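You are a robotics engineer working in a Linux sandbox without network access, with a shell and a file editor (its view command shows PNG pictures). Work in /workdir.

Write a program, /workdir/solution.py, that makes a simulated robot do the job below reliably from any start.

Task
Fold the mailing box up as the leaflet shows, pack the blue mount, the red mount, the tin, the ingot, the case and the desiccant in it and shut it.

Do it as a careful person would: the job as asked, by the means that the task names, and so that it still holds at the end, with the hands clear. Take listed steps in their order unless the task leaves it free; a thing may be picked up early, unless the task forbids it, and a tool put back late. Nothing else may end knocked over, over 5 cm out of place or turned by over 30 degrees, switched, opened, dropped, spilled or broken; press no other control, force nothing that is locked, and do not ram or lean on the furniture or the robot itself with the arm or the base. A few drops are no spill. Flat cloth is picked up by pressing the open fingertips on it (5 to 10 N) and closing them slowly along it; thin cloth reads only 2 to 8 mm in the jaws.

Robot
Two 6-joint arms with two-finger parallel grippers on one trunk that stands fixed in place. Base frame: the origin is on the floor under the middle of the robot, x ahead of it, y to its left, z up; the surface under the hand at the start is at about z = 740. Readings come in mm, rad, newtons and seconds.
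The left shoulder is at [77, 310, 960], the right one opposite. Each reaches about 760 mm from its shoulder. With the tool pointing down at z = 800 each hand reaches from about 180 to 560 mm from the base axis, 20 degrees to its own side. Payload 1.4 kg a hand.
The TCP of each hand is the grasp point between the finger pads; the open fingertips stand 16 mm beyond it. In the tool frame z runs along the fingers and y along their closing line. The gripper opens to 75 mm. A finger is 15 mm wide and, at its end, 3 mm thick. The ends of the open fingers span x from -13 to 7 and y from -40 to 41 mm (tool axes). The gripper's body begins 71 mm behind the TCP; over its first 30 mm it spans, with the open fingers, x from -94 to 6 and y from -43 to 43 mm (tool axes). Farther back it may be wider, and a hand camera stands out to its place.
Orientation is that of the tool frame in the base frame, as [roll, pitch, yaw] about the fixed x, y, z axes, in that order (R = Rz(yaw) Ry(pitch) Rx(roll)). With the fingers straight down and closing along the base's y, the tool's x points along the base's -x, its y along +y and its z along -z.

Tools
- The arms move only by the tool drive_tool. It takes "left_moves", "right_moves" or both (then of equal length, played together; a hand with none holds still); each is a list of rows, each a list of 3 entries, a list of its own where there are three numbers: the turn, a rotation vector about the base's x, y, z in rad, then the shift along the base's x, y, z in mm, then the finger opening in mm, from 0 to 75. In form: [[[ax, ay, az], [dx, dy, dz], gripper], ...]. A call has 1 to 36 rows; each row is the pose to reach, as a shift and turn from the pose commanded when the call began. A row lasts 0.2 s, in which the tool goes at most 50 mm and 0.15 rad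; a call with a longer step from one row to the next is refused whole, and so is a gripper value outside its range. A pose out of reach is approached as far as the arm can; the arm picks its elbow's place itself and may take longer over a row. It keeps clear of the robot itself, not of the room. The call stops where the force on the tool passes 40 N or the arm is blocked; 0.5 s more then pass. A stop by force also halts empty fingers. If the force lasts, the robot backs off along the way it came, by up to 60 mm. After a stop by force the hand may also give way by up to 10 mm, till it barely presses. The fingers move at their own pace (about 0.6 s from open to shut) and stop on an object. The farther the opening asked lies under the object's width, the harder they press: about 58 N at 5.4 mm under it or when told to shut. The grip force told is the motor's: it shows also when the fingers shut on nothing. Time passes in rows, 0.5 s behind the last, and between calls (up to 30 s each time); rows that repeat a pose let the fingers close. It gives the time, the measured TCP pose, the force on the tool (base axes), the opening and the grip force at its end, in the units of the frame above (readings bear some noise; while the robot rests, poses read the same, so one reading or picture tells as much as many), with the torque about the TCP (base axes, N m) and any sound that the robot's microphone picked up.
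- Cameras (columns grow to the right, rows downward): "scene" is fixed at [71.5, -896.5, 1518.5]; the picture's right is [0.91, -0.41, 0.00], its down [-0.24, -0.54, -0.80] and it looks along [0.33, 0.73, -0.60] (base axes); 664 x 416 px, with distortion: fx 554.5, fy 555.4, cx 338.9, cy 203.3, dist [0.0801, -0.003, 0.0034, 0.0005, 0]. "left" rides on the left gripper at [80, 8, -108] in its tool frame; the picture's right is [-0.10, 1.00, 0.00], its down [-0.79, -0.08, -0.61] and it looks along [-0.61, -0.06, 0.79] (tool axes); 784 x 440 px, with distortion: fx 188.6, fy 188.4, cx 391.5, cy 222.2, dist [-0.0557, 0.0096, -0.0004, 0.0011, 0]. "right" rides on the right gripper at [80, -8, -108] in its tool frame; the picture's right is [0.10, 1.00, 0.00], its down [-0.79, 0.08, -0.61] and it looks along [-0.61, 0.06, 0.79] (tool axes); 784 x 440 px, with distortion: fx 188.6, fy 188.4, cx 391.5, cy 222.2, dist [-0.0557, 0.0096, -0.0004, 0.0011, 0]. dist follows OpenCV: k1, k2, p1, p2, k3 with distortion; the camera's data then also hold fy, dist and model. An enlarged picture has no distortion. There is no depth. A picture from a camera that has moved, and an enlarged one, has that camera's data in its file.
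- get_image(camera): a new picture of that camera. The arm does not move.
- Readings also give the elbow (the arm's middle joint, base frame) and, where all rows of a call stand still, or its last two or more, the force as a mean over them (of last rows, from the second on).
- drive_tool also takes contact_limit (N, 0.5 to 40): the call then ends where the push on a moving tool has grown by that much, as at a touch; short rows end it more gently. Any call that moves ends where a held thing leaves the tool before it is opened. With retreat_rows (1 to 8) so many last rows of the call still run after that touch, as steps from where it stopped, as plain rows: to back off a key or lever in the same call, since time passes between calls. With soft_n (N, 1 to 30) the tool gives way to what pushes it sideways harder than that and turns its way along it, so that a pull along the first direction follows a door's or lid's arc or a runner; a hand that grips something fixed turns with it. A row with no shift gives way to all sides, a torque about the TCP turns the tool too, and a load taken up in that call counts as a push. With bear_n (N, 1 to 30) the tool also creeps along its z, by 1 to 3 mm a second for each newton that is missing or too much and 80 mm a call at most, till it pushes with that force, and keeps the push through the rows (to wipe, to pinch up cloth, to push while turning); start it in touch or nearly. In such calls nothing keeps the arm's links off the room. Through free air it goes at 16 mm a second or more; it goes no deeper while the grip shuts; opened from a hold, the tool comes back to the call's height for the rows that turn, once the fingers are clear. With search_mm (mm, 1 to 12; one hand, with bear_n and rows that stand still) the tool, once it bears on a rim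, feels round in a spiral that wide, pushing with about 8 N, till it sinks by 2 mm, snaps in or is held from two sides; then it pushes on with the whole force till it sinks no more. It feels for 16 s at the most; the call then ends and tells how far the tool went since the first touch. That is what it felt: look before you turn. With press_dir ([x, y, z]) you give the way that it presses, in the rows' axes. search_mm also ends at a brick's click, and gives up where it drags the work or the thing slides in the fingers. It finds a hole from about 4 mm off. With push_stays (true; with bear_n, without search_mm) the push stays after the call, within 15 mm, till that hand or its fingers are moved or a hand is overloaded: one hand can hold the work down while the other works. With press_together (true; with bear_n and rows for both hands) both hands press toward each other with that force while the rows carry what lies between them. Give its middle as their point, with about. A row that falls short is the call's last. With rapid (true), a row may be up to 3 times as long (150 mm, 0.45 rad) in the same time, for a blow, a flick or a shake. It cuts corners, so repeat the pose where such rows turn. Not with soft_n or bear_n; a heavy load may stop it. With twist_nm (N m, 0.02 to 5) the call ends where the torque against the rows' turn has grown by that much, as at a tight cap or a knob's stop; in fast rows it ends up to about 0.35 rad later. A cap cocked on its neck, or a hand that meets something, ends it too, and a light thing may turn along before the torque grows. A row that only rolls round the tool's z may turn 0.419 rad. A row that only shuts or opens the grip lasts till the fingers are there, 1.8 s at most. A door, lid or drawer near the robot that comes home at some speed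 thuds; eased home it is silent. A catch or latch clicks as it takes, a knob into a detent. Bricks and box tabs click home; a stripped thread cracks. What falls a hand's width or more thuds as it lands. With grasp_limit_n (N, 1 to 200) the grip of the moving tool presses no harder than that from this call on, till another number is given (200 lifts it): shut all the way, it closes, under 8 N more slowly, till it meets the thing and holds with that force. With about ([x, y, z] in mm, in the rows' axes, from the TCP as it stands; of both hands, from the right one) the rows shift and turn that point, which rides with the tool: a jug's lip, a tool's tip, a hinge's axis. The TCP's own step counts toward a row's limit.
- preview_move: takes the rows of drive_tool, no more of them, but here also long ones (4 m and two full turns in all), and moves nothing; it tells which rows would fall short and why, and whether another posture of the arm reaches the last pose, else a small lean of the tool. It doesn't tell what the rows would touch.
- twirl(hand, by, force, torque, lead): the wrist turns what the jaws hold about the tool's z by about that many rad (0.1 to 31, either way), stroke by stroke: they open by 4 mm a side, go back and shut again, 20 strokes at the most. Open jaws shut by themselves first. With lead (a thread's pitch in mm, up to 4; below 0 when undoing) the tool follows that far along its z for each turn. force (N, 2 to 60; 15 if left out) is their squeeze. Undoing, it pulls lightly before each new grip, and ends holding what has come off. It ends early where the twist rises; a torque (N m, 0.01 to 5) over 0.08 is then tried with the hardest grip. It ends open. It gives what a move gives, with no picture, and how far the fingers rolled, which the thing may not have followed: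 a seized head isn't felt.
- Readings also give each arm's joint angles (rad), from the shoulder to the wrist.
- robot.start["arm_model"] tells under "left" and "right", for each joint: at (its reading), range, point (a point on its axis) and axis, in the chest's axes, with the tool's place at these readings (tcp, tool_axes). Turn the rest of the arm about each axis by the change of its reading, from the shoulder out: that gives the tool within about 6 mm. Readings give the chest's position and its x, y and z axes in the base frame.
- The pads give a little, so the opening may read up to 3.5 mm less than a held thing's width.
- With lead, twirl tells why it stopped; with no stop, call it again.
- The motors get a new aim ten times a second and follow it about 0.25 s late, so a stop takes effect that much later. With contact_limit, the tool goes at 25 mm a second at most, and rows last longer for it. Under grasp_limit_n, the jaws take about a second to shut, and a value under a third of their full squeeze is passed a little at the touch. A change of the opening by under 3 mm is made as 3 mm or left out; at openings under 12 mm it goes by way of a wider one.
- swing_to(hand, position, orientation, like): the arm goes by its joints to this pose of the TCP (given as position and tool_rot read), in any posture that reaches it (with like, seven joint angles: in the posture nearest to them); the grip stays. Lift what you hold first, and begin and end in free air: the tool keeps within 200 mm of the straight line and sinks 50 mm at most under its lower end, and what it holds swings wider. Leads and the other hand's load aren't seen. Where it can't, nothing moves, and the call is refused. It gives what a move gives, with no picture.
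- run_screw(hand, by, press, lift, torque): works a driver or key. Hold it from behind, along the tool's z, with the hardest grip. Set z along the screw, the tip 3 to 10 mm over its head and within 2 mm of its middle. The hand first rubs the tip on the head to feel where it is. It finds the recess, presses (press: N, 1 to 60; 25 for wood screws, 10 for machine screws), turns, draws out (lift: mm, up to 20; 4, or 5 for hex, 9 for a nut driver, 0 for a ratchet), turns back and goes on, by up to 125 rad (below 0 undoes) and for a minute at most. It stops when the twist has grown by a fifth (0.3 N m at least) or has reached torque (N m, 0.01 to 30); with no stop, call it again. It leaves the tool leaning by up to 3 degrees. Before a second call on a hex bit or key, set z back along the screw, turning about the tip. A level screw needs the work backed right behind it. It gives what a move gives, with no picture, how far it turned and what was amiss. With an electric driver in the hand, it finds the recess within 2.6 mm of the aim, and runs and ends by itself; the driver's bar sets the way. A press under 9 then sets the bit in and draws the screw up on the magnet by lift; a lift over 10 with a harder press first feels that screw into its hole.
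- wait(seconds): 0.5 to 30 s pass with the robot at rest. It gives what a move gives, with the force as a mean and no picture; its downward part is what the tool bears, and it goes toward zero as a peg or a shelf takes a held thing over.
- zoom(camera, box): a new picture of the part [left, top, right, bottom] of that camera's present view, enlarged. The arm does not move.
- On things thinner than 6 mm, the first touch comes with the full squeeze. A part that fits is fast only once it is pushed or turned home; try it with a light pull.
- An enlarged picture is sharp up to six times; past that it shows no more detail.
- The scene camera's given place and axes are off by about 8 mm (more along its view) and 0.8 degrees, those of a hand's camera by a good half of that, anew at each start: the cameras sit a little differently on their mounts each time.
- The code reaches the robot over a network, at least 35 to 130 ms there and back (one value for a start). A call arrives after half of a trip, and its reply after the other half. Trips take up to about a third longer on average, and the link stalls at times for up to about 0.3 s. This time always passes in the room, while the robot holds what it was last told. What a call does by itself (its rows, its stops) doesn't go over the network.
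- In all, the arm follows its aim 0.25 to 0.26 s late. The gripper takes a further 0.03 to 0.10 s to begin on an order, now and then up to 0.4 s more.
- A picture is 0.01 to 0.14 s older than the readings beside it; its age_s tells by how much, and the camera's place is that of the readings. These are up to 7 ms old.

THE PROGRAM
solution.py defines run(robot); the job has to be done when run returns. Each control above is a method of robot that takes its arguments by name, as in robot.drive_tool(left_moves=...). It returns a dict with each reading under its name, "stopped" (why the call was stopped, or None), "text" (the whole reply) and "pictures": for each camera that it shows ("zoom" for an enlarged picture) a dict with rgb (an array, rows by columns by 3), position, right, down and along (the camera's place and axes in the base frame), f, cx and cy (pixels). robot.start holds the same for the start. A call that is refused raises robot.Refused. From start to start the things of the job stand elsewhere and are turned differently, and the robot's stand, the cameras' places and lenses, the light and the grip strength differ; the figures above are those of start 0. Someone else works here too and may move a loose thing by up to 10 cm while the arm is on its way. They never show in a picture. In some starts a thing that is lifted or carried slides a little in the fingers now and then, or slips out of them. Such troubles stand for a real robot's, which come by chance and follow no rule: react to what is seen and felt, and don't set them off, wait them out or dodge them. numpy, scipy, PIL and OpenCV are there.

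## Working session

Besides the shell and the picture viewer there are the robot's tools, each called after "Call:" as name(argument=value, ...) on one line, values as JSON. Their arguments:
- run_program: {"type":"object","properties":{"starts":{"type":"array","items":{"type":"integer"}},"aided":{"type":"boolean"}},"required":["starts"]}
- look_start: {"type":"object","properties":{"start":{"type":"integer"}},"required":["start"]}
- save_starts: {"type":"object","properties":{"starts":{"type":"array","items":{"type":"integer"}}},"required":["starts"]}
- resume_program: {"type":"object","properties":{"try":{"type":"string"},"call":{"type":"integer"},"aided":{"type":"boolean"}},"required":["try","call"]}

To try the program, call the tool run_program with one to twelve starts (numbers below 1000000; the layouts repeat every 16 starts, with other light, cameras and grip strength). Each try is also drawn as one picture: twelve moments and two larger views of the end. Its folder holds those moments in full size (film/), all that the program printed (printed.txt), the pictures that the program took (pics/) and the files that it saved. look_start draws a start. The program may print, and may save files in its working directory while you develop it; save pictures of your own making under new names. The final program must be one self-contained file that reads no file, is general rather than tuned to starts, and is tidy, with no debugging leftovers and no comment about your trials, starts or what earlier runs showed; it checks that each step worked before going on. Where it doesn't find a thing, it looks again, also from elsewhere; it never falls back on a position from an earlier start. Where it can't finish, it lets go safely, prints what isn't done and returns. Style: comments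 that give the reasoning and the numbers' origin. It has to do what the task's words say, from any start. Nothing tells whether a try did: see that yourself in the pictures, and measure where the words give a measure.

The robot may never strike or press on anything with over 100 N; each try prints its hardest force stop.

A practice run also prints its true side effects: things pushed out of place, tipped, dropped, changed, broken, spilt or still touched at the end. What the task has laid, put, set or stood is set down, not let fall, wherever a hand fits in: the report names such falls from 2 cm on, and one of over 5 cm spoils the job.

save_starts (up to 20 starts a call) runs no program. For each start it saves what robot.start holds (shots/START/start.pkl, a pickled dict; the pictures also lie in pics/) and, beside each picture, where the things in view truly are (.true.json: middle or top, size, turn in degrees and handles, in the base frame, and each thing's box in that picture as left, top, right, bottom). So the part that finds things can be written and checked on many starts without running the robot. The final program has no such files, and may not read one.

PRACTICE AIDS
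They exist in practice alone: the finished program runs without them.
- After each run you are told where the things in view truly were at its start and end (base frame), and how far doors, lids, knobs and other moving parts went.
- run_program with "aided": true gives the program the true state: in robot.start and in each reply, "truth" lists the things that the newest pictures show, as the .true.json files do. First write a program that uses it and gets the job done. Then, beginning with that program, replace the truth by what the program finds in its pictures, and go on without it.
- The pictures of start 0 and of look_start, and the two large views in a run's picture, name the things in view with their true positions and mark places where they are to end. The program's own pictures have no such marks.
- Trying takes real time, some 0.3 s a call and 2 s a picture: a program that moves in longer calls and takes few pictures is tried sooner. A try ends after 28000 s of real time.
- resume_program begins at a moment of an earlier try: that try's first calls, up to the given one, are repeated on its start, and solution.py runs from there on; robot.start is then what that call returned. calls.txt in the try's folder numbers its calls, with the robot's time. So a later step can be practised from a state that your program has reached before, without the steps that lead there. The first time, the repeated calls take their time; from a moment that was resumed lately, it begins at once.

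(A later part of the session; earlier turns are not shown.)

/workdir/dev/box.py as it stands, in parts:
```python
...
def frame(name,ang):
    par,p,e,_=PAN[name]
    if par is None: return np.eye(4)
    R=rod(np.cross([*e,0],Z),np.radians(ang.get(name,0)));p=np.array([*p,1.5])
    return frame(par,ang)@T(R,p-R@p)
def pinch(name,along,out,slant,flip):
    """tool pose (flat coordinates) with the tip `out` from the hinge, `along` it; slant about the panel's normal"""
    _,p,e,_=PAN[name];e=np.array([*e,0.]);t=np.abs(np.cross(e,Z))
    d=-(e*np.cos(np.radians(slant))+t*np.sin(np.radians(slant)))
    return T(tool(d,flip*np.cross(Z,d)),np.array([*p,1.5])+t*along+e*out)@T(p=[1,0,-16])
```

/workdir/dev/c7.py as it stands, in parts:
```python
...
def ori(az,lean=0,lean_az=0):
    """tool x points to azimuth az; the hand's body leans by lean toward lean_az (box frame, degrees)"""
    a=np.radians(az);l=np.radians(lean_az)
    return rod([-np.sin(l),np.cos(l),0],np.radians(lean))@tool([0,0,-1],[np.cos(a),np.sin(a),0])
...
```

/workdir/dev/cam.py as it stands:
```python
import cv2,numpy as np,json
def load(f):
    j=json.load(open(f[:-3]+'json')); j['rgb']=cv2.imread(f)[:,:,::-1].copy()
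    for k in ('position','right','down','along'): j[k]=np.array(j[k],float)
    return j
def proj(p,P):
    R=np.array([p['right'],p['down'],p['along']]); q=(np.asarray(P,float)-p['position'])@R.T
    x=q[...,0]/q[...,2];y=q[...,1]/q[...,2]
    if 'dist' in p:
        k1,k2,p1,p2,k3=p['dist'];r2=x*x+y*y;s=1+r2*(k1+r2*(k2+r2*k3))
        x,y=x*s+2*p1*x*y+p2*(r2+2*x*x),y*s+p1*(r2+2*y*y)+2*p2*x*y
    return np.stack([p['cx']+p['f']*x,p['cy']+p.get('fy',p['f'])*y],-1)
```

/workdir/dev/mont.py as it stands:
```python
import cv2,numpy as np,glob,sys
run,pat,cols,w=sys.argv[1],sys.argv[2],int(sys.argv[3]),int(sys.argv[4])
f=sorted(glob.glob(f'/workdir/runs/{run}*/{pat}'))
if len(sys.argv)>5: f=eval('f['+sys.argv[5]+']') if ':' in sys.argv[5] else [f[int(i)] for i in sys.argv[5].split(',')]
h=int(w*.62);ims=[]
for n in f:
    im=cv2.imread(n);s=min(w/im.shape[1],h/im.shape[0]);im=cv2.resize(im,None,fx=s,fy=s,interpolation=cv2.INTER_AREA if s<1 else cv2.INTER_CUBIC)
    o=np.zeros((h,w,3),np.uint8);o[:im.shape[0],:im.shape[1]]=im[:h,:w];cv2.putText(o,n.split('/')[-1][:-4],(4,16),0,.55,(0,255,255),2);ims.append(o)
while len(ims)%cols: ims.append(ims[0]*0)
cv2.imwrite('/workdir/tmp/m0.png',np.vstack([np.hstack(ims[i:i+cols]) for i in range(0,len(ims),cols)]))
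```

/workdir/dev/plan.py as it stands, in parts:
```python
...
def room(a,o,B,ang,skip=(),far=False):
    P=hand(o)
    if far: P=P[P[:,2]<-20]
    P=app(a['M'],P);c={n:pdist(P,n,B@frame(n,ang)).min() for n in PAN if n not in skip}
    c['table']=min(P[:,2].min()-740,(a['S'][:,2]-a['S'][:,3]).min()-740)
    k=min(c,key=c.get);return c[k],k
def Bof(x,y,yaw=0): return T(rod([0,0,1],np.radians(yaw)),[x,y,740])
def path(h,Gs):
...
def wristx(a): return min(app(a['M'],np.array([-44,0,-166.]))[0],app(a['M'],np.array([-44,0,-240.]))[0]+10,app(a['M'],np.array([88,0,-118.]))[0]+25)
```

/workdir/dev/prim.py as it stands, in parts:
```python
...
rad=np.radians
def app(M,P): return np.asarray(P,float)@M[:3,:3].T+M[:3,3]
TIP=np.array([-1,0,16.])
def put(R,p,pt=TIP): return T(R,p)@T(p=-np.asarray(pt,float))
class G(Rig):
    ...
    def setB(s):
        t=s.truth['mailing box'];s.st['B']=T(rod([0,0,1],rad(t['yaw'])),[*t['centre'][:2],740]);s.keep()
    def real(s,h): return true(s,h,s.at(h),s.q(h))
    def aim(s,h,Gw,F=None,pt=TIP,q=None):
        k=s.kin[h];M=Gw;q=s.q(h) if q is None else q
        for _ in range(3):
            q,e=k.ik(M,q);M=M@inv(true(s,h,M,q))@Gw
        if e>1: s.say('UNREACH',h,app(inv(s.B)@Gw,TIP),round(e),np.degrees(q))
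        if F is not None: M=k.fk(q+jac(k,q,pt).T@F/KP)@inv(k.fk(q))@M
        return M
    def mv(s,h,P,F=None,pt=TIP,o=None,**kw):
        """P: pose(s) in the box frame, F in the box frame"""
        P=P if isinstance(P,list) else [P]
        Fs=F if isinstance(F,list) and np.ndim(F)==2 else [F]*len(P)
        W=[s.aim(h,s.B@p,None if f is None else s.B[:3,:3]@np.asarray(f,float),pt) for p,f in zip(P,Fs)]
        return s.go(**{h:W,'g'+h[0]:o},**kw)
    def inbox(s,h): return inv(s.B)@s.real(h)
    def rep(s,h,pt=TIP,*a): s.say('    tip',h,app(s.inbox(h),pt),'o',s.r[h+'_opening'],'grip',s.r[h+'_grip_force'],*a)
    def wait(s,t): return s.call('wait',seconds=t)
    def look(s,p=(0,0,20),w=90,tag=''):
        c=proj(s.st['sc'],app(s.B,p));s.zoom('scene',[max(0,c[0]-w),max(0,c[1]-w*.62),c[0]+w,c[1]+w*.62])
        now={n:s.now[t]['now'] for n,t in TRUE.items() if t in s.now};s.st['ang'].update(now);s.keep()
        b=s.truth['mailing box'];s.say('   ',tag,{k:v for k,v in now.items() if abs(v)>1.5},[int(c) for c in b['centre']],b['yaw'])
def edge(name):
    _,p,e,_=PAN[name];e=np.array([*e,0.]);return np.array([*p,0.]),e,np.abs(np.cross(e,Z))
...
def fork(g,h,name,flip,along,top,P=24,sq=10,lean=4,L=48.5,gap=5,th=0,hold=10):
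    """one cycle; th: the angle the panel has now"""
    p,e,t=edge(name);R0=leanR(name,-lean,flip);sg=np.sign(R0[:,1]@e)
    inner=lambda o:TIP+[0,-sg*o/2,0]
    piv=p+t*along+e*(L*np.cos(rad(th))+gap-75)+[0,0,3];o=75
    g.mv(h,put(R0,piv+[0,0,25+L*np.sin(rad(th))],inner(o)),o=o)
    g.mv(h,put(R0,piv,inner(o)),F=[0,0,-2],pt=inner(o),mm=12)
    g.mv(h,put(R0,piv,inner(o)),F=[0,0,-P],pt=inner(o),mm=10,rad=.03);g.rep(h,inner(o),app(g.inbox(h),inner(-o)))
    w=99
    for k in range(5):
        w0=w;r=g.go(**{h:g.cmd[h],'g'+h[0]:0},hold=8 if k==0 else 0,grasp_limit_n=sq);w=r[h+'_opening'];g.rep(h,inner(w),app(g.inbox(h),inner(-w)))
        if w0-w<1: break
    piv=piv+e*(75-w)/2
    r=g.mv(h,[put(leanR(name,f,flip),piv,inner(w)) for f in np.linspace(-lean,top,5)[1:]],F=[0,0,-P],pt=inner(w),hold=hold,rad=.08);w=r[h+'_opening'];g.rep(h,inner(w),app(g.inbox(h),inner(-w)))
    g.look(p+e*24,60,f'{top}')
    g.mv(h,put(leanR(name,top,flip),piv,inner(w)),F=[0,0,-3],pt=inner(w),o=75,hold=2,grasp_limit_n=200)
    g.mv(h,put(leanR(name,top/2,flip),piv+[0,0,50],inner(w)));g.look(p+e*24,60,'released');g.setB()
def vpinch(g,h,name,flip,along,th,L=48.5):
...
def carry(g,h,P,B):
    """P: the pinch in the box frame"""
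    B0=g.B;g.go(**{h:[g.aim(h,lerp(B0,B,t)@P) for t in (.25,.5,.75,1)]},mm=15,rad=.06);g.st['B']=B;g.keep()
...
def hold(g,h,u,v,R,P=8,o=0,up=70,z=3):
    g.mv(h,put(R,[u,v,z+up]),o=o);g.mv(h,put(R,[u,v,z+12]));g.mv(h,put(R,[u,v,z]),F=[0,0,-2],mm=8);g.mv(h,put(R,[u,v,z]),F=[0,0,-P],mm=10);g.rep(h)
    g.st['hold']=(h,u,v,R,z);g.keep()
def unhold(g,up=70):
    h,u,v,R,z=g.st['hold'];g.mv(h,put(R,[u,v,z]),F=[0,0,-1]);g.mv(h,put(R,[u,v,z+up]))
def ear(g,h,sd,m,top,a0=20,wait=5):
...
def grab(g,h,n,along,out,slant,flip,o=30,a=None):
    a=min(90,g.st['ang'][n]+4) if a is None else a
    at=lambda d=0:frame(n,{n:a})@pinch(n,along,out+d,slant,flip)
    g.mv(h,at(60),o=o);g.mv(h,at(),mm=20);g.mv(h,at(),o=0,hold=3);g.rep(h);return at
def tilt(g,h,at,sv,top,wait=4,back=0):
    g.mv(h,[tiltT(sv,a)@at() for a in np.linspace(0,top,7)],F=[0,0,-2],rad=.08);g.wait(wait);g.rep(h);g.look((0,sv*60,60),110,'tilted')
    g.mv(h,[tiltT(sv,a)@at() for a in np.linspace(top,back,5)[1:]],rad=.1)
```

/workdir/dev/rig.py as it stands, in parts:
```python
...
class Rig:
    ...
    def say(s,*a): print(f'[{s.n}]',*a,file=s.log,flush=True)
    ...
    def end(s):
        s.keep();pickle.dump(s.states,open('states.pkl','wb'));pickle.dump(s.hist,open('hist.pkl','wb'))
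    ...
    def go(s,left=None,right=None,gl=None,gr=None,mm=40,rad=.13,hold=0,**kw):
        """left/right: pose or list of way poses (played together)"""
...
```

View /workdir/tmp/m0.png

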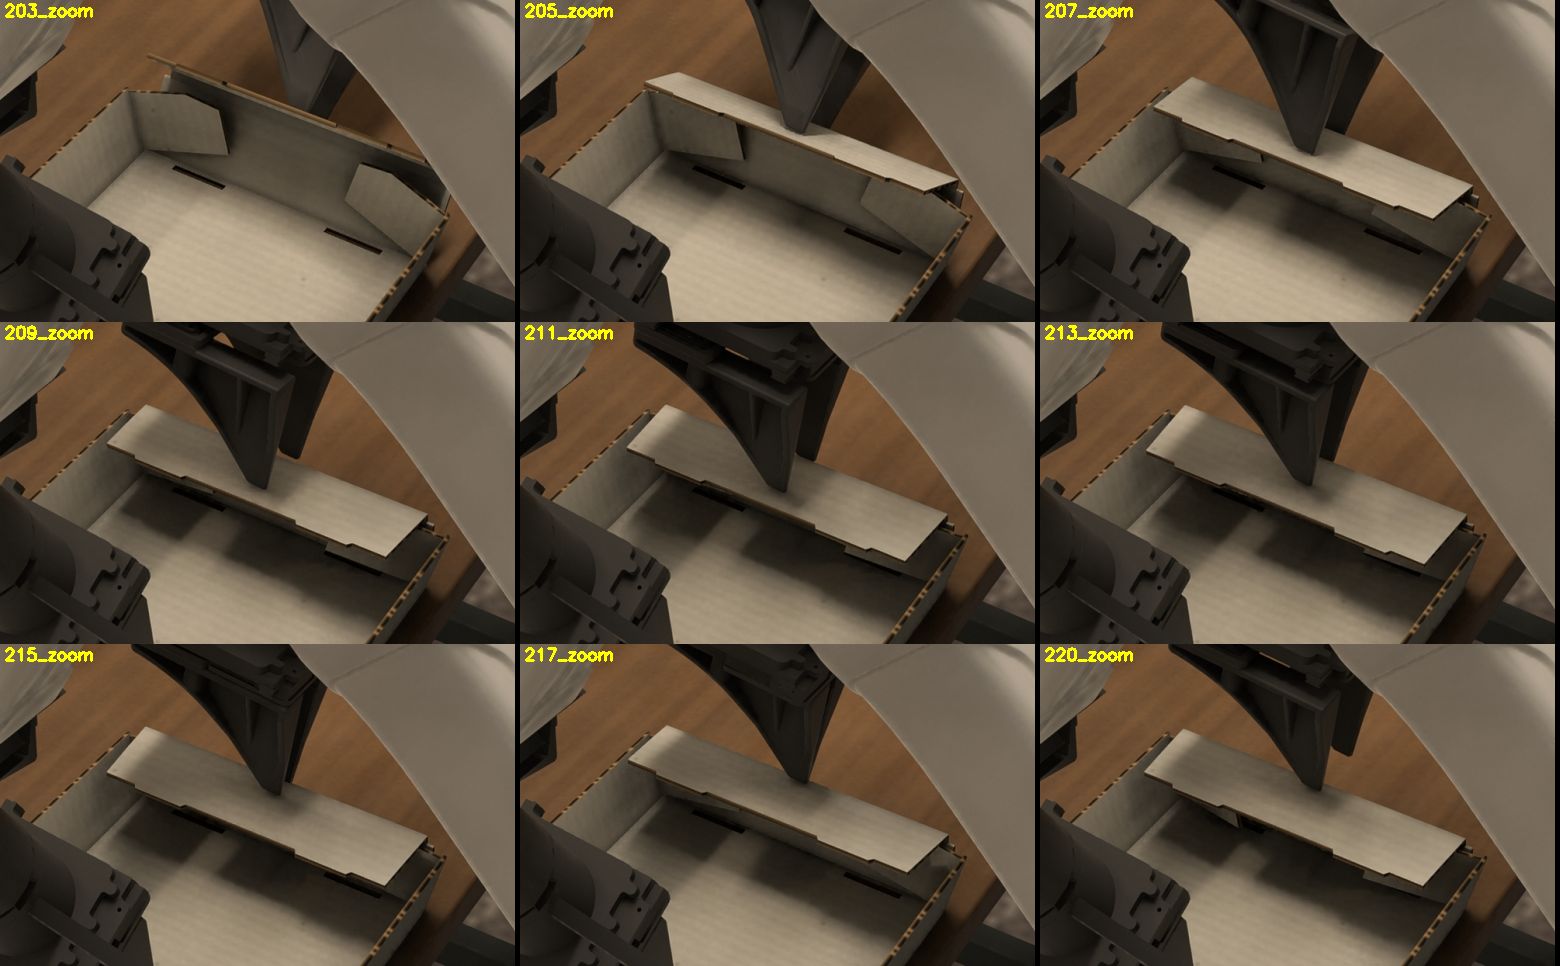

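```bash
cd /workdir; cat > dev/exp.py <<'E'
from prim import *
def run(robot):
    g=G(robot,('037',166))
    try: main(g)
    except Short: pass
    finally: g.end()
def main(g):
    h='right';L=lambda tag:(g.look((0,-90,40),70,tag),g.say(g.r['text'][-200:] if 'click' in g.r['text'] else ''))
    S=rod([0,1,0],rad(-8));lead=lambda o:TIP+[0,o/2,0]
    def P(v,z,l,o): return put(S@ori(180,l,-90),[0,v,z],lead(o))
    for v,z,l,o,fv,fz in ((-53,52,12,42,-1,-8),(-53,44,4,41,-2,-12),(-58,36,0,36,-3,-14),(-66,29,0,27,-3,-12),(-74,24,0,18,-2,-8)):
        g.mv(h,P(v,z,l,o),F=[0,fv,fz],pt=lead(o),o=[o],mm=6,rad=.05,hold=2);g.rep(h,lead(o),app(g.inbox(h),lead(-o)));L((v,z,l,o))
    g.mv(h,put(S@ori(180),[0,-83,22]),o=[8],F=[0,0,-2],mm=3,hold=3);g.rep(h);L('shut')
    g.go(gr=0,hold=3);g.rep(h);L('shut')
    g.go(gr=35,hold=3);L('open')
E
```

```text
(no output)
```

Call:
resume_program(try="037_start7", call=166, aided=true)

```text
start 7: the program ran to its end; ended at 309 s after 16 calls; force stops 0; side effects: rt box is still touched; rt box inner is still touched; picture: runs/038_start7/film.png
truly, at the start (base frame, mm): mailing box middle [468.0, 92.0, 741.0], turned -3.0 degrees; blue mount middle [373.0, -186.0, 749.0], turned -61.0 degrees; mailing box inside top [468.0, 94.0, 743.0], turned -3.0 degrees; red mount middle [502.0, -272.0, 749.0], turned -158.0 degrees; tin middle [481.0, -377.0, 750.0], turned 49.0 degrees; ingot middle [696.0, -197.0, 748.0], turned -62.0 degrees; case middle [607.0, -236.0, 749.0], turned 175.0 degrees; desiccant middle [401.0, -302.0, 751.0], turned 25.0 degrees; mailing box left front ear middle [342.0, -14.0, 741.0], turned to -0.0 degrees (shut 90.0, open 0.0); mailing box left side middle [348.0, 99.0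, 741.0], turned to 0.0 degrees (shut 90.0, open 0.0); mailing box left back ear middle [354.0, 209.0, 741.0], turned to 0.0 degrees (shut 90.0, open 0.0); mailing box front wall middle [463.0, -18.0, 741.0], turned to -0.0 degrees (shut 90.0, open 0.0); mailing box wall top middle [461.0, -45.0, 741.0], turned to -0.0 degrees (shut 90.0, open 0.0); mailing box inner wall middle [460.0, -72.0, 741.0], turned to 0.0 degrees (shut 90.0, open 0.0); mailing box back wall middle [474.0, 203.0, 741.0], turned to -0.0 degrees (shut 90.0, open 0.0); mailing box left lid wing middle [369.0, 317.0, 741.0], turned to 0.0 degrees (shut 90.0, open 0.0)
truly, at the end (base frame, mm): mailing box middle [400.0, 140.0, 741.0], turned 1.0 degrees; blue mount middle [373.0, -186.0, 749.0], turned -61.0 degrees; mailing box inside top [400.0, 142.0, 743.0], turned 1.0 degrees; red mount middle [502.0, -272.0, 749.0], turned -158.0 degrees; tin middle [481.0, -377.0, 750.0], turned 49.0 degrees; ingot middle [696.0, -197.0, 748.0], turned -62.0 degrees; case middle [607.0, -236.0, 749.0], turned 175.0 degrees; desiccant middle [401.0, -302.0, 751.0], turned 25.0 degrees; mailing box wall top middle [401.0, 57.0, 793.0], turned to 11.1 degrees (shut 90.0, open 0.0); mailing box inner wall middle [401.0, 82.0, 794.0], turned to 80.2 degrees (shut 90.0, open 0.0); mailing box front wall middle [401.0, 55.0, 766.0], turned to 93.2 degrees (shut 90.0, open 0.0); mailing box back wall middle [399.0, 251.0, 741.0], turned to 0.1 degrees (shut 90.0, open 0.0); mailing box left front ear middle [327.0, 65.0, 770.0], turned to 107.6 degrees (shut 90.0, open 0.0); mailing box right front ear middle [474.0, 68.0, 770.0], turned to 109.4 degrees (shut 90.0, open 0.0); mailing box left back ear middle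 [298.0, 250.0, 765.0], turned to 0.1 degrees (shut 90.0, open 0.0); mailing box right back ear middle [500.0, 252.0, 765.0], turned to -0.9 degrees (shut 90.0, open 0.0)
truly, parts that move: mailing box left front ear turns from 90 (shut) to 0 (open) degrees: -0 at the start, -0 to 107.6 on the way, 107.6 at the end; mailing box left side turns from 90 (shut) to 0 (open) degrees: 0 at the start, 0 to 77.2 on the way, 77.2 at the end; mailing box left back ear turns from 90 (shut) to 0 (open) degrees: 0 at the start, 0 to 0.1 on the way, 0.1 at the end; mailing box front wall turns from 90 (shut) to 0 (open) degrees: -0 at the start, -0 to 93.2 on the way, 93.2 at the end; mailing box wall top turns from 90 (shut) to 0 (open) degrees: -0 at the start, -0 to 11.1 on the way, 11.1 at the end; mailing box inner wall turns from 90 (shut) to 0 (open) degrees: 0 at the start, 0 to 94.7 on the way, 80.2 at the end; mailing box back wall turns from 90 (shut) to 0 (open) degrees: -0 at the start, -0 to 0.1 on the way, 0.1 at the end; mailing box left lid wing turns from 90 (shut) to 0 (open) degrees: 0 at the start, 0 to 0 on the way, 0 at the end
```

```bash
cd /workdir; cat runs/038_start7/log.txt | grep -v '\] $'; python3 dev/mont.py 038 'pics/*zoom.png' 4 420 -8:
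```

```text
[167] go r at[396.3  63.1 811.6] err[13.8 27.4 37.5] [ 7.9 -2.8  0.5] F[-5.5, -5.5, 8.8] o42.3 
[167]     tip right [ -2.3 -55.4  56.1] o 42.3 grip 2.2 [ -0.9 -96.4  47.2]
[168]     (-53, 52, 12, 42) {'near front ear': 97.9, 'far front ear': 90.1, 'front wall': 86.8, 'wall top': 6.1, 'inner wall': 80.8} [400, 140, 741] 1.0
[169] go r at[395.8  67.2 809.6] err[19.4 42.  52.1] [11.3 -4.  -0. ] F[-1.3, -1.3, 13.0] o42.3 
[169]     tip right [ -1.8 -53.1  51. ] o 42.3 grip 2.3 [ -1.3 -94.   47.4]
[170]     (-53, 44, 4, 41) {'near front ear': 105.1, 'far front ear': 96.6, 'front wall': 91.6, 'wall top': 6.5, 'inner wall': 84.4} [400, 140, 741] 1.0
[171] go r at[395.1  69.9 808.7] err[21.2 53.1 62.8] [13.7 -4.8 -0.1] F[-2.6, 0.8, 16.0] o36.0 
[171]     tip right [ -2.  -53.6  48.8] o 36.0 grip 1.6 [ -1.8 -89.6  47.6]
[172]     (-58, 36, 0, 36) {'near front ear': 105.3, 'far front ear': 96.5, 'front wall': 91.5, 'wall top': 7.3, 'inner wall': 87.3} [400, 140, 741] 1.0
[173] go r at[395.3  69.5 808.2] err[18.5 51.1 62.5] [12.7 -4.5 -0.3] F[-3.7, -1.5, 16.7] o28.7 
[173]     tip right [ -1.7 -58.4  48.3] o 28.7 grip 9.7 [ -1.7 -85.4  47.1]
[174]     (-66, 29, 0, 27) {'near front ear': 104.7, 'far front ear': 95.7, 'front wall': 91.3, 'wall top': 6.1, 'inner wall': 90.7} [400, 140, 741] 1.0
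[175] go r at[396.7  66.6 809.7] err[12.8 35.9 55.1] [ 9.4 -3.1 -0.2] F[-1.3, 0.3, 14.7] o19.7 
[175]     tip right [ -0.3 -65.8  49.6] o 19.7 grip 10.8 [ -0.3 -83.8  48.7]
[176]     (-74, 24, 0, 18) {'near front ear': 104.5, 'far front ear': 95.4, 'front wall': 91.3, 'wall top': 5.2, 'inner wall': 93.3} [400, 140, 741] 1.0
[177] go r at[396.2  65.2 811.8] err[ 1.7  8.8 36.4] [ 3.1 -0.3  0. ] F[-3.5, -4.1, 10.6] o11.6 
[177]     tip right [ -0.9 -76.3  51.2] o 11.6 grip 20.8
[178]     shut {'near front ear': 104.3, 'far front ear': 95.3, 'front wall': 91.2, 'wall top': 6.7, 'inner wall': 94.7} [400, 140, 741] 1.0
[179] go r at[396.9  63.3 815.1] err[ 2.4  6.9 39.7] [ 2.6 -0.6 -0.1] F[-1.1, -1.7, 11.5] o0.0 
[179]     tip right [ -0.1 -78.3  54.5] o 0.0 grip 27.2
[180]     shut {'near front ear': 89.6, 'far front ear': 89.6, 'front wall': 89.7, 'wall top': 5.6, 'inner wall': 79.0} [400, 140, 741] 1.0
[181] go r at[397.3  52.9 813.7] err[ 2.8 -3.5 38.3] [1.2 0.1 0.1] F[-1.2, -4.1, 12.4] o34.7 
[182]     open {'near front ear': 107.6, 'far front ear': 109.4, 'front wall': 93.2, 'wall top': 11.1, 'inner wall': 80.2} [400, 140, 741] 1.0
```

View /workdir/tmp/m0.png

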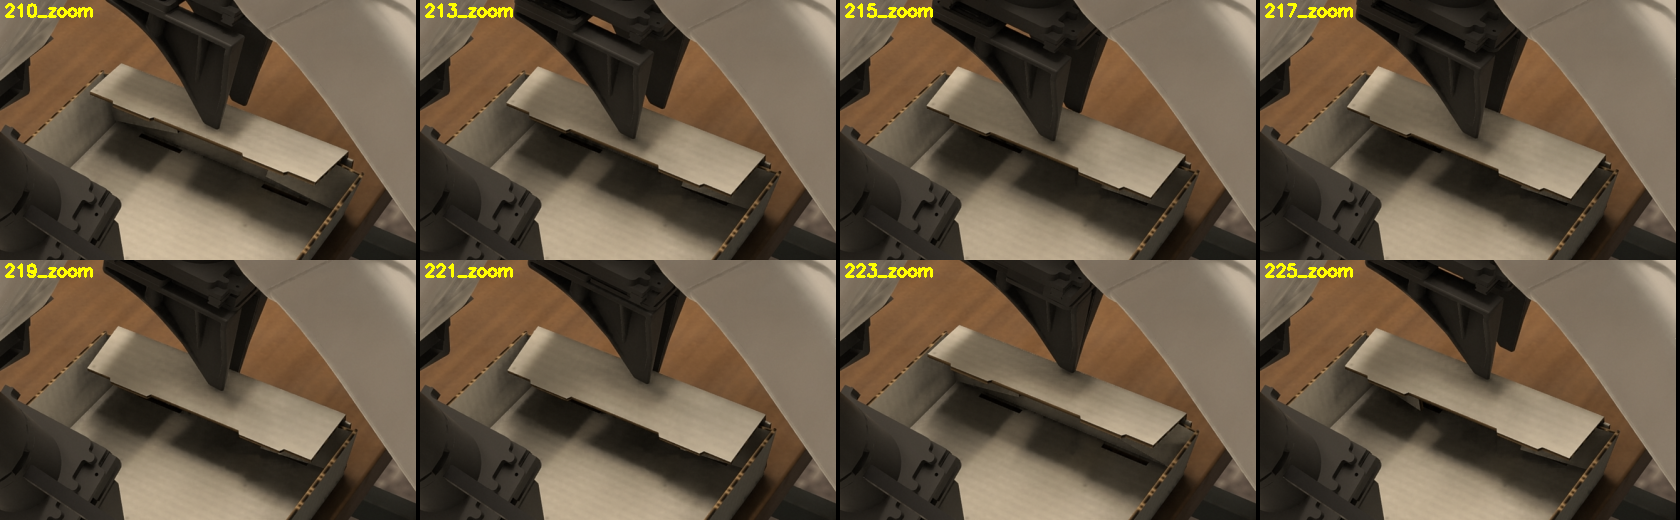

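```bash
cd /workdir; cat tmp/s4.py | head -40; cat > tmp/s5.py <<'E'
import sys;sys.path.insert(0,'/workdir/dev')
from plan import *
res=[]
for name in ('near side','far side'):
  print(name)
  for (x,y,yaw) in ((400,170,0),(400,170,15),(400,170,30),(400,120,15),(400,120,30),(370,170,15),(430,170,30),(400,220,30),(400,170,-20)):
    B=Bof(x,y,yaw);best=[]
    for flip in (1,-1):
      for slant in (-45,-30,-15,0,15,30,45):
        for along in (-40,20):
            angs=[90,110,130,140,145,150,155]
            top=0;info=None;q=None
            Gs=[B@frame(name,{name:a})@pinch(name,along,22,slant,flip) for a in angs]
            for k in range(len(angs),2,-1):
                p=path('left',Gs[:k])
                if p is None: continue
                rm=min(room(a,3,B,{name:t},skip=(name,),far=True)[0] for a,t in zip(p,angs));wx=min(wristx(a) for a in p);mg=min(a['mg'] for a in p)
                if rm>2 and wx>215 and mg>3: best.append((angs[k-1],round(mg),round(rm),round(wx),flip,slant,along));break
    best.sort(key=lambda b:(-min(b[0],150),-b[1]));print((x,y,yaw),best[:4])
E
time python3 tmp/s5.py
```

```text
import sys;sys.path.insert(0,'dev')
from plan import *
ang={'near side':85,'far side':85,'near front ear':80,'far front ear':80}
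def tilt(sv,a):
    R=rod([1,0,0],np.radians(-sv*a));p=np.array([0,sv*86.6,1.5]);return T(R,p-R@p)
for x,y,yaw in ((375,170,0),(400,170,0),(400,110,0),(400,60,0)):
  B=Bof(x,y,yaw);print(x,y,yaw)
  for n in ('near side','far side'):
   for flip in (1,-1):
    o=[]
    for sl in (15,25,35,45):
      best=0
      for top in range(30,95,10):
        A=range(0,top+1,10);P=path('left',[B@tilt(-1,a)@frame(n,ang)@pinch(n,-35,24,sl,flip) for a in A])
        if P is None or min(p['mg'] for p in P)<8 or min(map(wristx,P))<225: break
        rm=min(room(p,3,B@tilt(-1,a),{**ang,'front wall':a},skip=(n,)) for p,a in zip(P,A))
        if rm[0]<2: break
        best=top
      o.append(best)
    print('  ',n,flip,o)
print('roll')
for x,y,yaw in ((375,170,0),(375,130,0),(400,130,0),(400,100,0),(400,70,0),(375,100,0)):
  B=Bof(x,y,yaw);print(x,y,yaw)
  for az in (180,0):
   for side in (0,15):
    S=rod([0,1,0],np.radians(-side))
    W=[(-190,22,35),(-140,35,30),(-88,72,15),(-75,70,5),(-75,53,0),(-83,22,0)]
    P=path('right',[place(B,[0,v,z],S@ori(az,l,-90)) for v,z,l in W])
    if P is None: continue
    best=[]
    for hv in (40,65):
      for haz in (150,180,90,130):
       for ln in (20,35):
        hp=path('left',[place(B,[0,hv,3],ori(haz,ln,90))])
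        if hp is None or wristx(hp[0])<220: continue
        c=np.min([clear(p,hp[0],50,0) for p in P],0);best.append((round(min(c)),hv,haz,ln,round(hp[0]['mg'])))
    print('   ',az,side,round(min(p['mg'] for p in P)),round(min(map(wristx,P))),sorted(best)[::-1][:3],sorted([b for b in best if b[1]==40])[::-1][:2])
near side
(400, 170, 0) [(140, 13, 3, 304, 1, 45, -40), (140, 6, 20, 304, 1, 30, -40), (140, 6, 3, 304, 1, 45, 20), (140, 5, 17, 304, -1, 15, -40)]
(400, 170, 15) [(150, 3, 7, 303, 1, 30, -40), (145, 10, 15, 288, 1, 30, 20), (140, 25, 3, 288, 1, 45, -40), (140, 20, 3, 273, 1, 45, 20)]
(400, 170, 30) [(150, 26, 7, 289, 1, 30, -40), (150, 22, 7, 259, 1, 30, 20), (150, 7, 12, 271, 1, 15, 20), (145, 11, 18, 301, 1, 15, -40)]
(400, 120, 15) [(150, 8, 7, 303, 1, 30, -40), (150, 7, 7, 288, 1, 30, 20), (140, 26, 3, 288, 1, 45, -40), (140, 21, 3, 273, 1, 45, 20)]
(400, 120, 30) [(150, 27, 7, 259, 1, 30, 20), (150, 25, 7, 289, 1, 30, -40), (150, 11, 12, 271, 1, 15, 20), (150, 5, 12, 301, 1, 15, -40)]
(370, 170, 15) [(150, 11, 7, 273, 1, 30, -40), (150, 10, 7, 258, 1, 30, 20), (145, 8, 18, 265, 1, 15, 20), (145, 6, 18, 281, 1, 15, -40)]
(430, 170, 30) [(150, 17, 7, 319, 1, 30, -40), (150, 15, 7, 289, 1, 30, 20), (145, 7, 18, 301, 1, 15, 20), (140, 25, 3, 301, 1, 45, -40)]
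(400, 220, 30) [(150, 16, 7, 289, 1, 30, -40), (150, 14, 7, 259, 1, 30, 20), (145, 10, 18, 271, 1, 15, 20), (145, 7, 18, 301, 1, 15, -40)]
(400, 170, -20) [(130, 11, 6, 317, -1, 30, -40), (130, 10, 27, 303, -1, 15, -40), (130, 8, 25, 286, 1, -15, 20), (130, 8, 35, 301, 1, 0, 20)]
far side
(400, 170, 0) [(155, 23, 5, 255, -1, 0, -40), (150, 12, 15, 266, 1, 0, 20), (155, 12, 5, 255, -1, 0, 20), (150, 12, 12, 264, -1, 15, 20)]
(400, 170, 15) [(155, 28, 5, 281, -1, 0, -40), (155, 25, 5, 266, -1, 0, 20), (155, 18, 2, 262, -1, 15, -40), (150, 11, 7, 268, -1, 30, -40)]
(400, 170, 30) [(155, 33, 5, 287, -1, 0, 20), (155, 31, 2, 281, -1, 15, -40), (155, 29, 5, 317, -1, 0, -40), (155, 17, 2, 251, -1, 15, 20)]
(400, 120, 15) [(155, 33, 5, 266, -1, 0, 20), (155, 27, 2, 262, -1, 15, -40), (155, 22, 5, 281, -1, 0, -40), (150, 18, 7, 268, -1, 30, -40)]
(400, 120, 30) [(155, 39, 2, 281, -1, 15, -40), (155, 29, 5, 287, -1, 0, 20), (155, 29, 2, 251, -1, 15, 20), (150, 25, 7, 269, -1, 30, -40)]
(370, 170, 15) [(155, 35, 5, 251, -1, 0, -40), (155, 23, 5, 236, -1, 0, 20), (155, 14, 2, 232, -1, 15, -40), (150, 11, 12, 227, -1, 15, 20)]
(430, 170, 30) [(155, 34, 2, 311, -1, 15, -40), (155, 32, 5, 317, -1, 0, 20), (150, 22, 7, 299, -1, 30, -40), (155, 21, 2, 281, -1, 15, 20)]
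(400, 220, 30) [(155, 32, 5, 317, -1, 0, -40), (155, 32, 5, 287, -1, 0, 20), (155, 21, 2, 281, -1, 15, -40), (150, 10, 7, 269, -1, 30, -40)]
(400, 170, -20) [(150, 19, 7, 261, 1, -30, 20), (150, 17, 7, 323, -1, 30, 20), (150, 15, 12, 288, -1, 15, 20), (150, 15, 7, 302, -1, 30, -40)]
real	1m10.230s
user	1m9.366s
sys	0m0.976s
```

```bash
cd /workdir; python3 - <<'E'
from PIL import Image
import glob
ims=[Image.open(sorted(glob.glob(f'shots/{i}/pics/*scene.png')+glob.glob(f'shots/{i}/*scene.png'))[0]).resize((498,312)) for i in range(16)]
M=Image.new('RGB',(498*4,312*4))
for i,im in enumerate(ims): M.paste(im,(498*(i%4),312*(i//4)))
M.save('tmp/m0.png')
E
ls shots/7 shots/7/*
```

```text
shots/7/start.pkl

shots/7:
pics
start.pkl

shots/7/pics:
000_left.json
000_left.png
000_left.true.json
000_right.json
000_right.png
000_right.true.json
000_scene.json
000_scene.png
000_scene.true.json
```

View /workdir/tmp/m0.png

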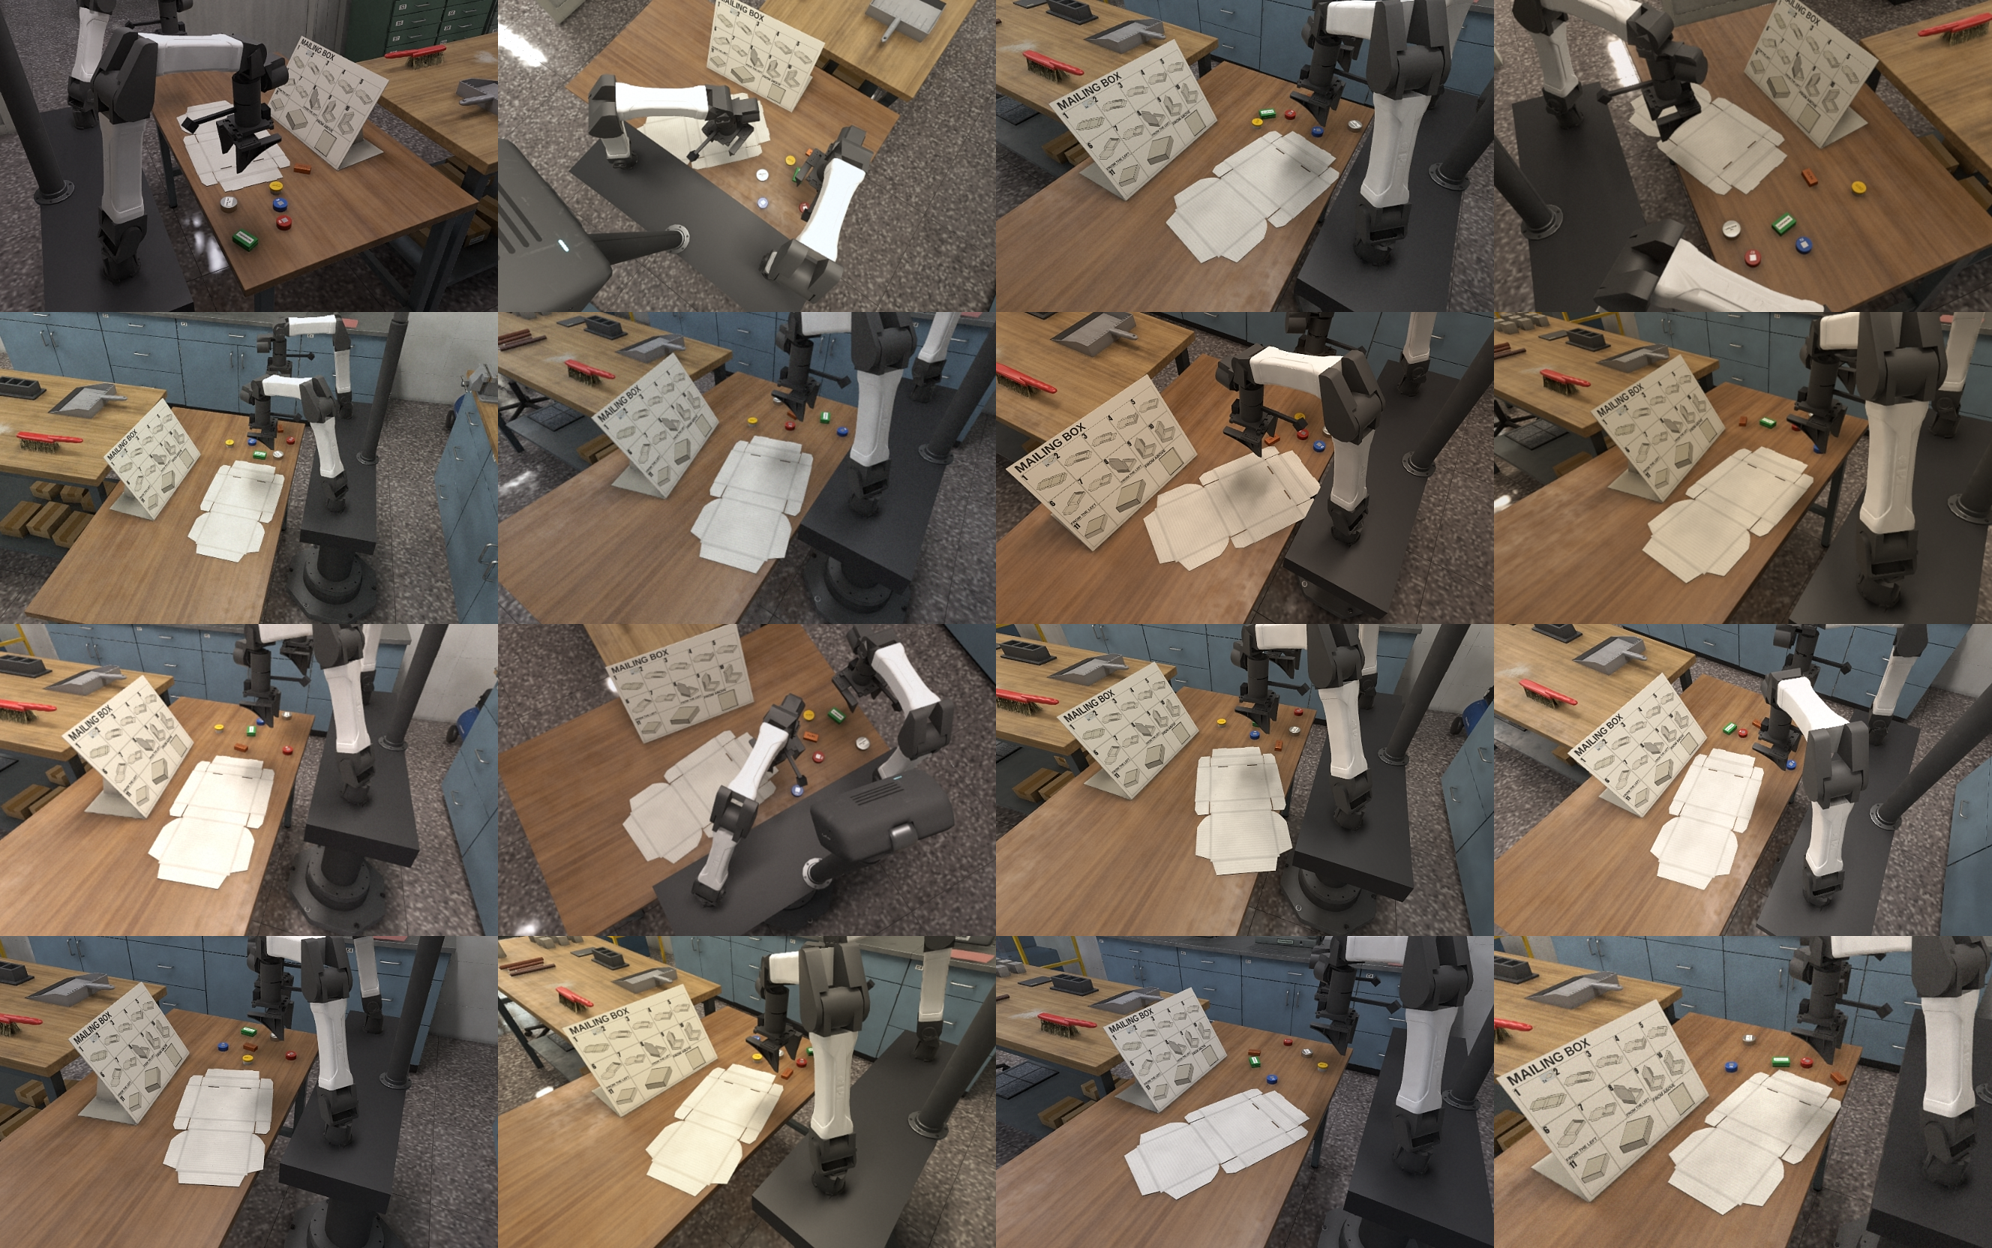

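```bash
cd /workdir; cat > dev/steps.py <<'E'
from prim import *
def park(g,h):
    s=1 if h=='left' else -1
    M=g.real(h);up=M.copy();up[2,3]=max(M[2,3],900)
    g.go(**{h:[g.aim(h,up),T(ori(180),[330,s*330,950])]})
def relean(g,n,along,out,slant,flip,top,before=None,after=None,wait=6,h='left'):
    p=edge(n)[0];a0=min(90,g.st['ang'][n]+4);grab(g,h,n,along,out,slant,flip)
    at=lambda a,d=0:frame(n,{n:a})@pinch(n,along,out+d,slant,flip)
    if before is not None: carry(g,h,at(a0),before)
    g.mv(h,[at(a) for a in np.linspace(a0,top,5)],F=[0,0,-2],rad=.08);g.wait(wait);g.rep(h);g.look(p,60,'leaned')
    rest=(top-13)/1.5
    g.mv(h,[at(a) for a in np.linspace(top,rest,5)[1:]],F=[0,0,-1],rad=.1)
    if after is not None: carry(g,h,at(rest),after)
    g.mv(h,at(rest),o=25,hold=1);g.mv(h,at(rest,60));g.look(p,60,'released');g.setB()
def front_ears(g):
    for sd,u,R in (('near',60,ori(180,45,-85)),('far',-60,ori(155,45,-100))):
        hold(g,'right',u,-165,R);ear(g,'left',sd,'front',135);unhold(g)
def front_tilt(g):
    h='left';at=grab(g,h,'near side',-35,22,32,1);carry(g,h,at(),Bof(400,170));tilt(g,h,at,-1,62);carry(g,h,at(),Bof(400,135))
    g.mv(h,at(),o=25,hold=1);g.mv(h,at(60));g.look((0,-60,20),110,'released');g.setB()
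E
cat > dev/exp.py <<'E'
from steps import *
def run(robot):
    g=G(robot,('031',90))
    try: main(g)
    except Short: pass
    finally: g.end()
def main(g):
    g.look();g.setB();g.rep('left');g.rep('right')
    relean(g,'near side',-40,22,30,1,148,before=Bof(385,160,27),after=Bof(375,170))
    g.mv('left',put(ori(180),[0,0,130]))
    relean(g,'far side',20,22,0,-1,148)
E
python3 - <<'E'
import pickle,numpy as np
for r in ('034','035','036'):
    import glob
    print(r);print(''.join(l[:200] for l in open(glob.glob(f'/workdir/runs/{r}*/log.txt')[0]) if '] go' not in l))
E
```

```text
034
[152]     tip right [  1.7 -76.4  79.7] o 0.0 grip 39.6
[153]     (-80, 78, 0) {'near front ear': 91.9, 'far front ear': 92.2, 'front wall': 91.0, 'wall top': 6.3, 'inner wall': 4.7} [400, 141, 741] 1.0
[154]     tip right [  1.7 -68.   77.5] o 0.0 grip 39.8
[155]     (-68, 76, 0) {'near front ear': 106.0, 'far front ear': 110.0, 'front wall': 94.4, 'wall top': 10.0, 'inner wall': 7.6} [400, 141, 741] 1.0
[156]     tip right [ -0.2 -71.8  66.1] o 0.0 grip 40.0
[157]     (-58, 66, 0) {'near front ear': 109.9, 'far front ear': 117.4, 'front wall': 95.3, 'wall top': 9.1, 'inner wall': 6.3} [400, 141, 741] 1.0
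[158]     tip right [ -1.8 -77.   54.1] o 0.0 grip 39.7
[159]     (-54, 54, 0) {'near front ear': 107.3, 'far front ear': 115.0, 'front wall': 95.0, 'wall top': 8.4, 'inner wall': 5.8} [400, 141, 741] 1.0
[160]     tip right [ -4.6 -78.8  41.8] o 47.9 grip 0.0
[161]     (-54, 54, 48) {'near front ear': 120.7, 'far front ear': 135.4, 'front wall': 98.4, 'wall top': 8.2, 'inner wall': 7.1} [400, 141, 741] 1.0
[162]     tip right [ -6.3 -85.   32.4] o 44.7 grip 0.1
[163]     (-56, 42, 44) {'near front ear': 106.3, 'far front ear': 117.4, 'front wall': 96.0, 'wall top': 10.9, 'inner wall': 9.6} [400, 141, 741] 1.0
[164]     tip right [ -5.9 -83.8  31.8] o 35.0 grip 0.0
[165]     (-62, 30, 36) {'near front ear': 105.0, 'far front ear': 114.7, 'front wall': 95.5, 'wall top': 10.1, 'inner wall': 8.9} [400, 141, 741] 1.0
[166]     tip right [ -5.4 -83.4  32. ] o 21.2 grip 0.1
[167]     (-70, 24, 22) {'near front ear': 104.9, 'far front ear': 111.8, 'front wall': 95.5, 'wall top': 9.1, 'inner wall': 8.3} [400, 141, 741] 1.0
[168]     tip right [ -2.5 -86.3  32.7] o 0.0 grip 38.2
[169]      {'near front ear': 97.0, 'far front ear': 98.9, 'front wall': 92.8, 'wall top': 8.8, 'inner wall': 7.7} [400, 141, 741] 1.0
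[171]      {'near front ear': 121.0, 'far front ear': 131.2, 'front wall': 99.5, 'wall top': 6.9, 'inner wall': 6.1} [400, 141, 741] 1.0

035
[145]     tip right [   0.4 -148.1   39.5] o 2.0 grip 53.2
[146]     pinched {'near front ear': 77.3, 'far front ear': 76.8, 'front wall': 27.3, 'wall top': 7.2, 'inner wall': 8.5} [400, 141, 741] 1.0
[146] UNREACH right [  -0.  -128.5   25.3] 10 [ 51.3  88.1   7.8  88.  122.3  46.9]
[147] SHORT right hand out of reach, approached as far as the arm can: row 19 (row 19: joint 4 at its end (1 is at the shoulder); short by 4.0 mm and 0.035 rad)
right joints allow a turn about the tool's z of: [1.222, 0.0]
chest position: [-0.4, -0.2, 959.9]
che

036
[148]     tip right [   2.2 -129.8   26.9] o 2.0 grip 53.8
[149]     folded {'near front ear': 77.3, 'far front ear': 76.8, 'front wall': 2.8, 'wall top': 9.5, 'inner wall': 94.9} [400, 140, 741] 1.0
[149] UNREACH right [   0.  -103.1   68.2] 17 [ 50.7  77.5  15.6  88.  115.   44.9]
[151]     tip right [   3.7 -105.4   68. ] o 2.0 grip 53.5
[152]     raised {'near front ear': 78.0, 'far front ear': 78.5, 'front wall': 53.0, 'wall top': 3.0, 'inner wall': 52.8} [400, 140, 741] 1.0
[156]     released {'near side': 77.2, 'near front ear': 77.9, 'front wall': 24.0, 'inner wall': 54.0} [400, 140, 741] 1.0
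[159]     tip right [  1.2 -92.3  82.8] o 45.1 grip 0.3 [  0.  -95.8  77. ]
[160]     (60, 65) {'near front ear': 77.9, 'far front ear': 77.5, 'front wall': 25.8, 'wall top': 2.2, 'inner wall': 63.1} [400, 140, 741] 1.0
[161]     tip right [  2.6 -68.3  69.5] o 45.2 grip 0.3 [  0.  -61.6  69.2]
[162]     (84, 75) {'near front ear': 77.9, 'far front ear': 77.5, 'front wall': 29.7, 'wall top': 6.8, 'inner wall': 89.6} [400, 140, 741] 1.0
[163]     tip right [  3.8 -72.7  50.6] o 45.2 grip 0.8 [  0.  -56.7  54.1]
[164]     (86, 100) {'near front ear': 77.9, 'far front ear': 77.5, 'front wall': 16.8, 'wall top': 7.2, 'inner wall': 98.1} [400, 140, 741] 1.0
[165]     tip right [  3.  -86.7  32.7] o 39.6 grip 1.4 [  0.  -61.1  37.4]
[166]     (87, 130) {'near front ear': 77.9, 'far front ear': 77.5, 'front wall': 6.4, 'wall top': 6.7, 'inner wall': 97.1} [400, 140, 741] 1.0
[167]     tip right [  3.4 -90.3  26.5] o 28.7 grip 1.7 [  0.  -68.4  26.4]
[168]     (88, 155) {'near front ear': 77.9, 'far front ear': 77.5, 'front wall': 5.2, 'wall top': 8.7, 'inner wall': 114.0} [400, 140, 741] 1.0
[169]     tip right [   4.1 -119.6   31.9] o 10.0 grip 0.7
[170]     shut {'near side': 77.1, 'near front ear': 77.7, 'far side': 77.9, 'far front ear': 77.3, 'front wall': 11.7, 'wall top': 2.0, 'inner wall': 79.7} [400, 153, 742] 1.0
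[171]     tip right [   5.5 -116.5   30.3] o 2.0 grip 54.4
[172]     shut {'near side': 77.1, 'near front ear': 77.5, 'far side': 77.9, 'far front ear': 77.2, 'front wall': 13.1, 'wall top': 3.9, 'inner wall': 79.3} [399, 157, 742] 1.0
[174]     open {'near side': 77.1, 'near front ear': 77.5, 'far side': 77.9, 'far front ear': 77.2, 'front wall': 13.0, 'inner wall': 63.9} [399, 158, 741] 1.0
```

Call:
resume_program(try="031_start7", call=90, aided=true)

```text
start 7: the program ran to its end; ended at 219 s after 24 calls; force stops 0; side effects: none; picture: runs/039_start7/film.png
truly, at the start (base frame, mm): mailing box middle [468.0, 92.0, 741.0], turned -3.0 degrees; blue mount middle [373.0, -186.0, 749.0], turned -61.0 degrees; mailing box inside top [468.0, 94.0, 743.0], turned -3.0 degrees; red mount middle [502.0, -272.0, 749.0], turned -158.0 degrees; tin middle [481.0, -377.0, 750.0], turned 49.0 degrees; ingot middle [696.0, -197.0, 748.0], turned -62.0 degrees; case middle [607.0, -236.0, 749.0], turned 175.0 degrees; desiccant middle [401.0, -302.0, 751.0], turned 25.0 degrees; mailing box left front ear middle [342.0, -14.0, 741.0], turned to -0.0 degrees (shut 90.0, open 0.0); mailing box left side middle [348.0, 99.0, 741.0], turned to 0.0 degrees (shut 90.0, open 0.0); mailing box left back ear middle [354.0, 209.0, 741.0], turned to 0.0 degrees (shut 90.0, open 0.0); mailing box front wall middle [463.0, -18.0, 741.0], turned to -0.0 degrees (shut 90.0, open 0.0); mailing box wall top middle [461.0, -45.0, 741.0], turned to -0.0 degrees (shut 90.0, open 0.0); mailing box inner wall middle [460.0, -72.0, 741.0], turned to 0.0 degrees (shut 90.0, open 0.0); mailing box back wall middle [474.0, 203.0, 741.0], turned to -0.0 degrees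 (shut 90.0, open 0.0); mailing box left lid wing middle [369.0, 317.0, 741.0], turned to 0.0 degrees (shut 90.0, open 0.0)
truly, at the end (base frame, mm): mailing box middle [378.0, 166.0, 742.0], turned 1.0 degrees; blue mount middle [373.0, -186.0, 749.0], turned -61.0 degrees; mailing box inside top [378.0, 167.0, 743.0], turned 1.0 degrees; red mount middle [502.0, -272.0, 749.0], turned -158.0 degrees; tin middle [481.0, -377.0, 750.0], turned 49.0 degrees; ingot middle [696.0, -197.0, 748.0], turned -62.0 degrees; case middle [607.0, -236.0, 749.0], turned 175.0 degrees; desiccant middle [401.0, -302.0, 751.0], turned 25.0 degrees; mailing box right side middle [476.0, 168.0, 766.0], turned to 86.9 degrees (shut 90.0, open 0.0); mailing box right back ear middle [479.0, 277.0, 765.0], turned to -9.9 degrees (shut 90.0, open 0.0); mailing box right front ear middle [483.0, 56.0, 765.0], turned to -9.8 degrees (shut 90.0, open 0.0); mailing box back wall middle [376.0, 276.0, 742.0], turned to -0.1 degrees (shut 90.0, open 0.0); mailing box front wall middle [380.0, 55.0, 742.0], turned to 0.1 degrees (shut 90.0, open 0.0); mailing box left side middle [280.0, 164.0, 766.0], turned to 85.4 degrees (shut 90.0, open 0.0); mailing box wall top middle [381.0, 28.0, 742.0], turned to 0.0 degrees (shut 90.0, open 0.0); mailing box right lid wing middle [485.0, 387.0, 742.0], turned to 0.4 degrees (shut 90.0, open 0.0)
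truly, parts that move: mailing box left front ear turns from 90 (shut) to 0 (open) degrees: -0 at the start, -19.2 to -0 on the way, -6.9 at the end; mailing box left side turns from 90 (shut) to 0 (open) degrees: 0 at the start, 0 to 144.6 on the way, 85.4 at the end; mailing box left back ear turns from 90 (shut) to 0 (open) degrees: 0 at the start, -19.5 to 0.1 on the way, -7.2 at the end; mailing box front wall turns from 90 (shut) to 0 (open) degrees: -0 at the start, -0 to 0.2 on the way, 0.1 at the end; mailing box wall top turns from 90 (shut) to 0 (open) degrees: -0 at the start, -0 to -0 on the way, 0 at the end; mailing box inner wall turns from 90 (shut) to 0 (open) degrees: 0 at the start, 0 to 0 on the way, 0 at the end; mailing box back wall turns from 90 (shut) to 0 (open) degrees: -0 at the start, -0.2 to 0.1 on the way, -0.1 at the end; mailing box left lid wing turns from 90 (shut) to 0 (open) degrees: 0 at the start, 0 to 0.1 on the way, 0.1 at the end
```

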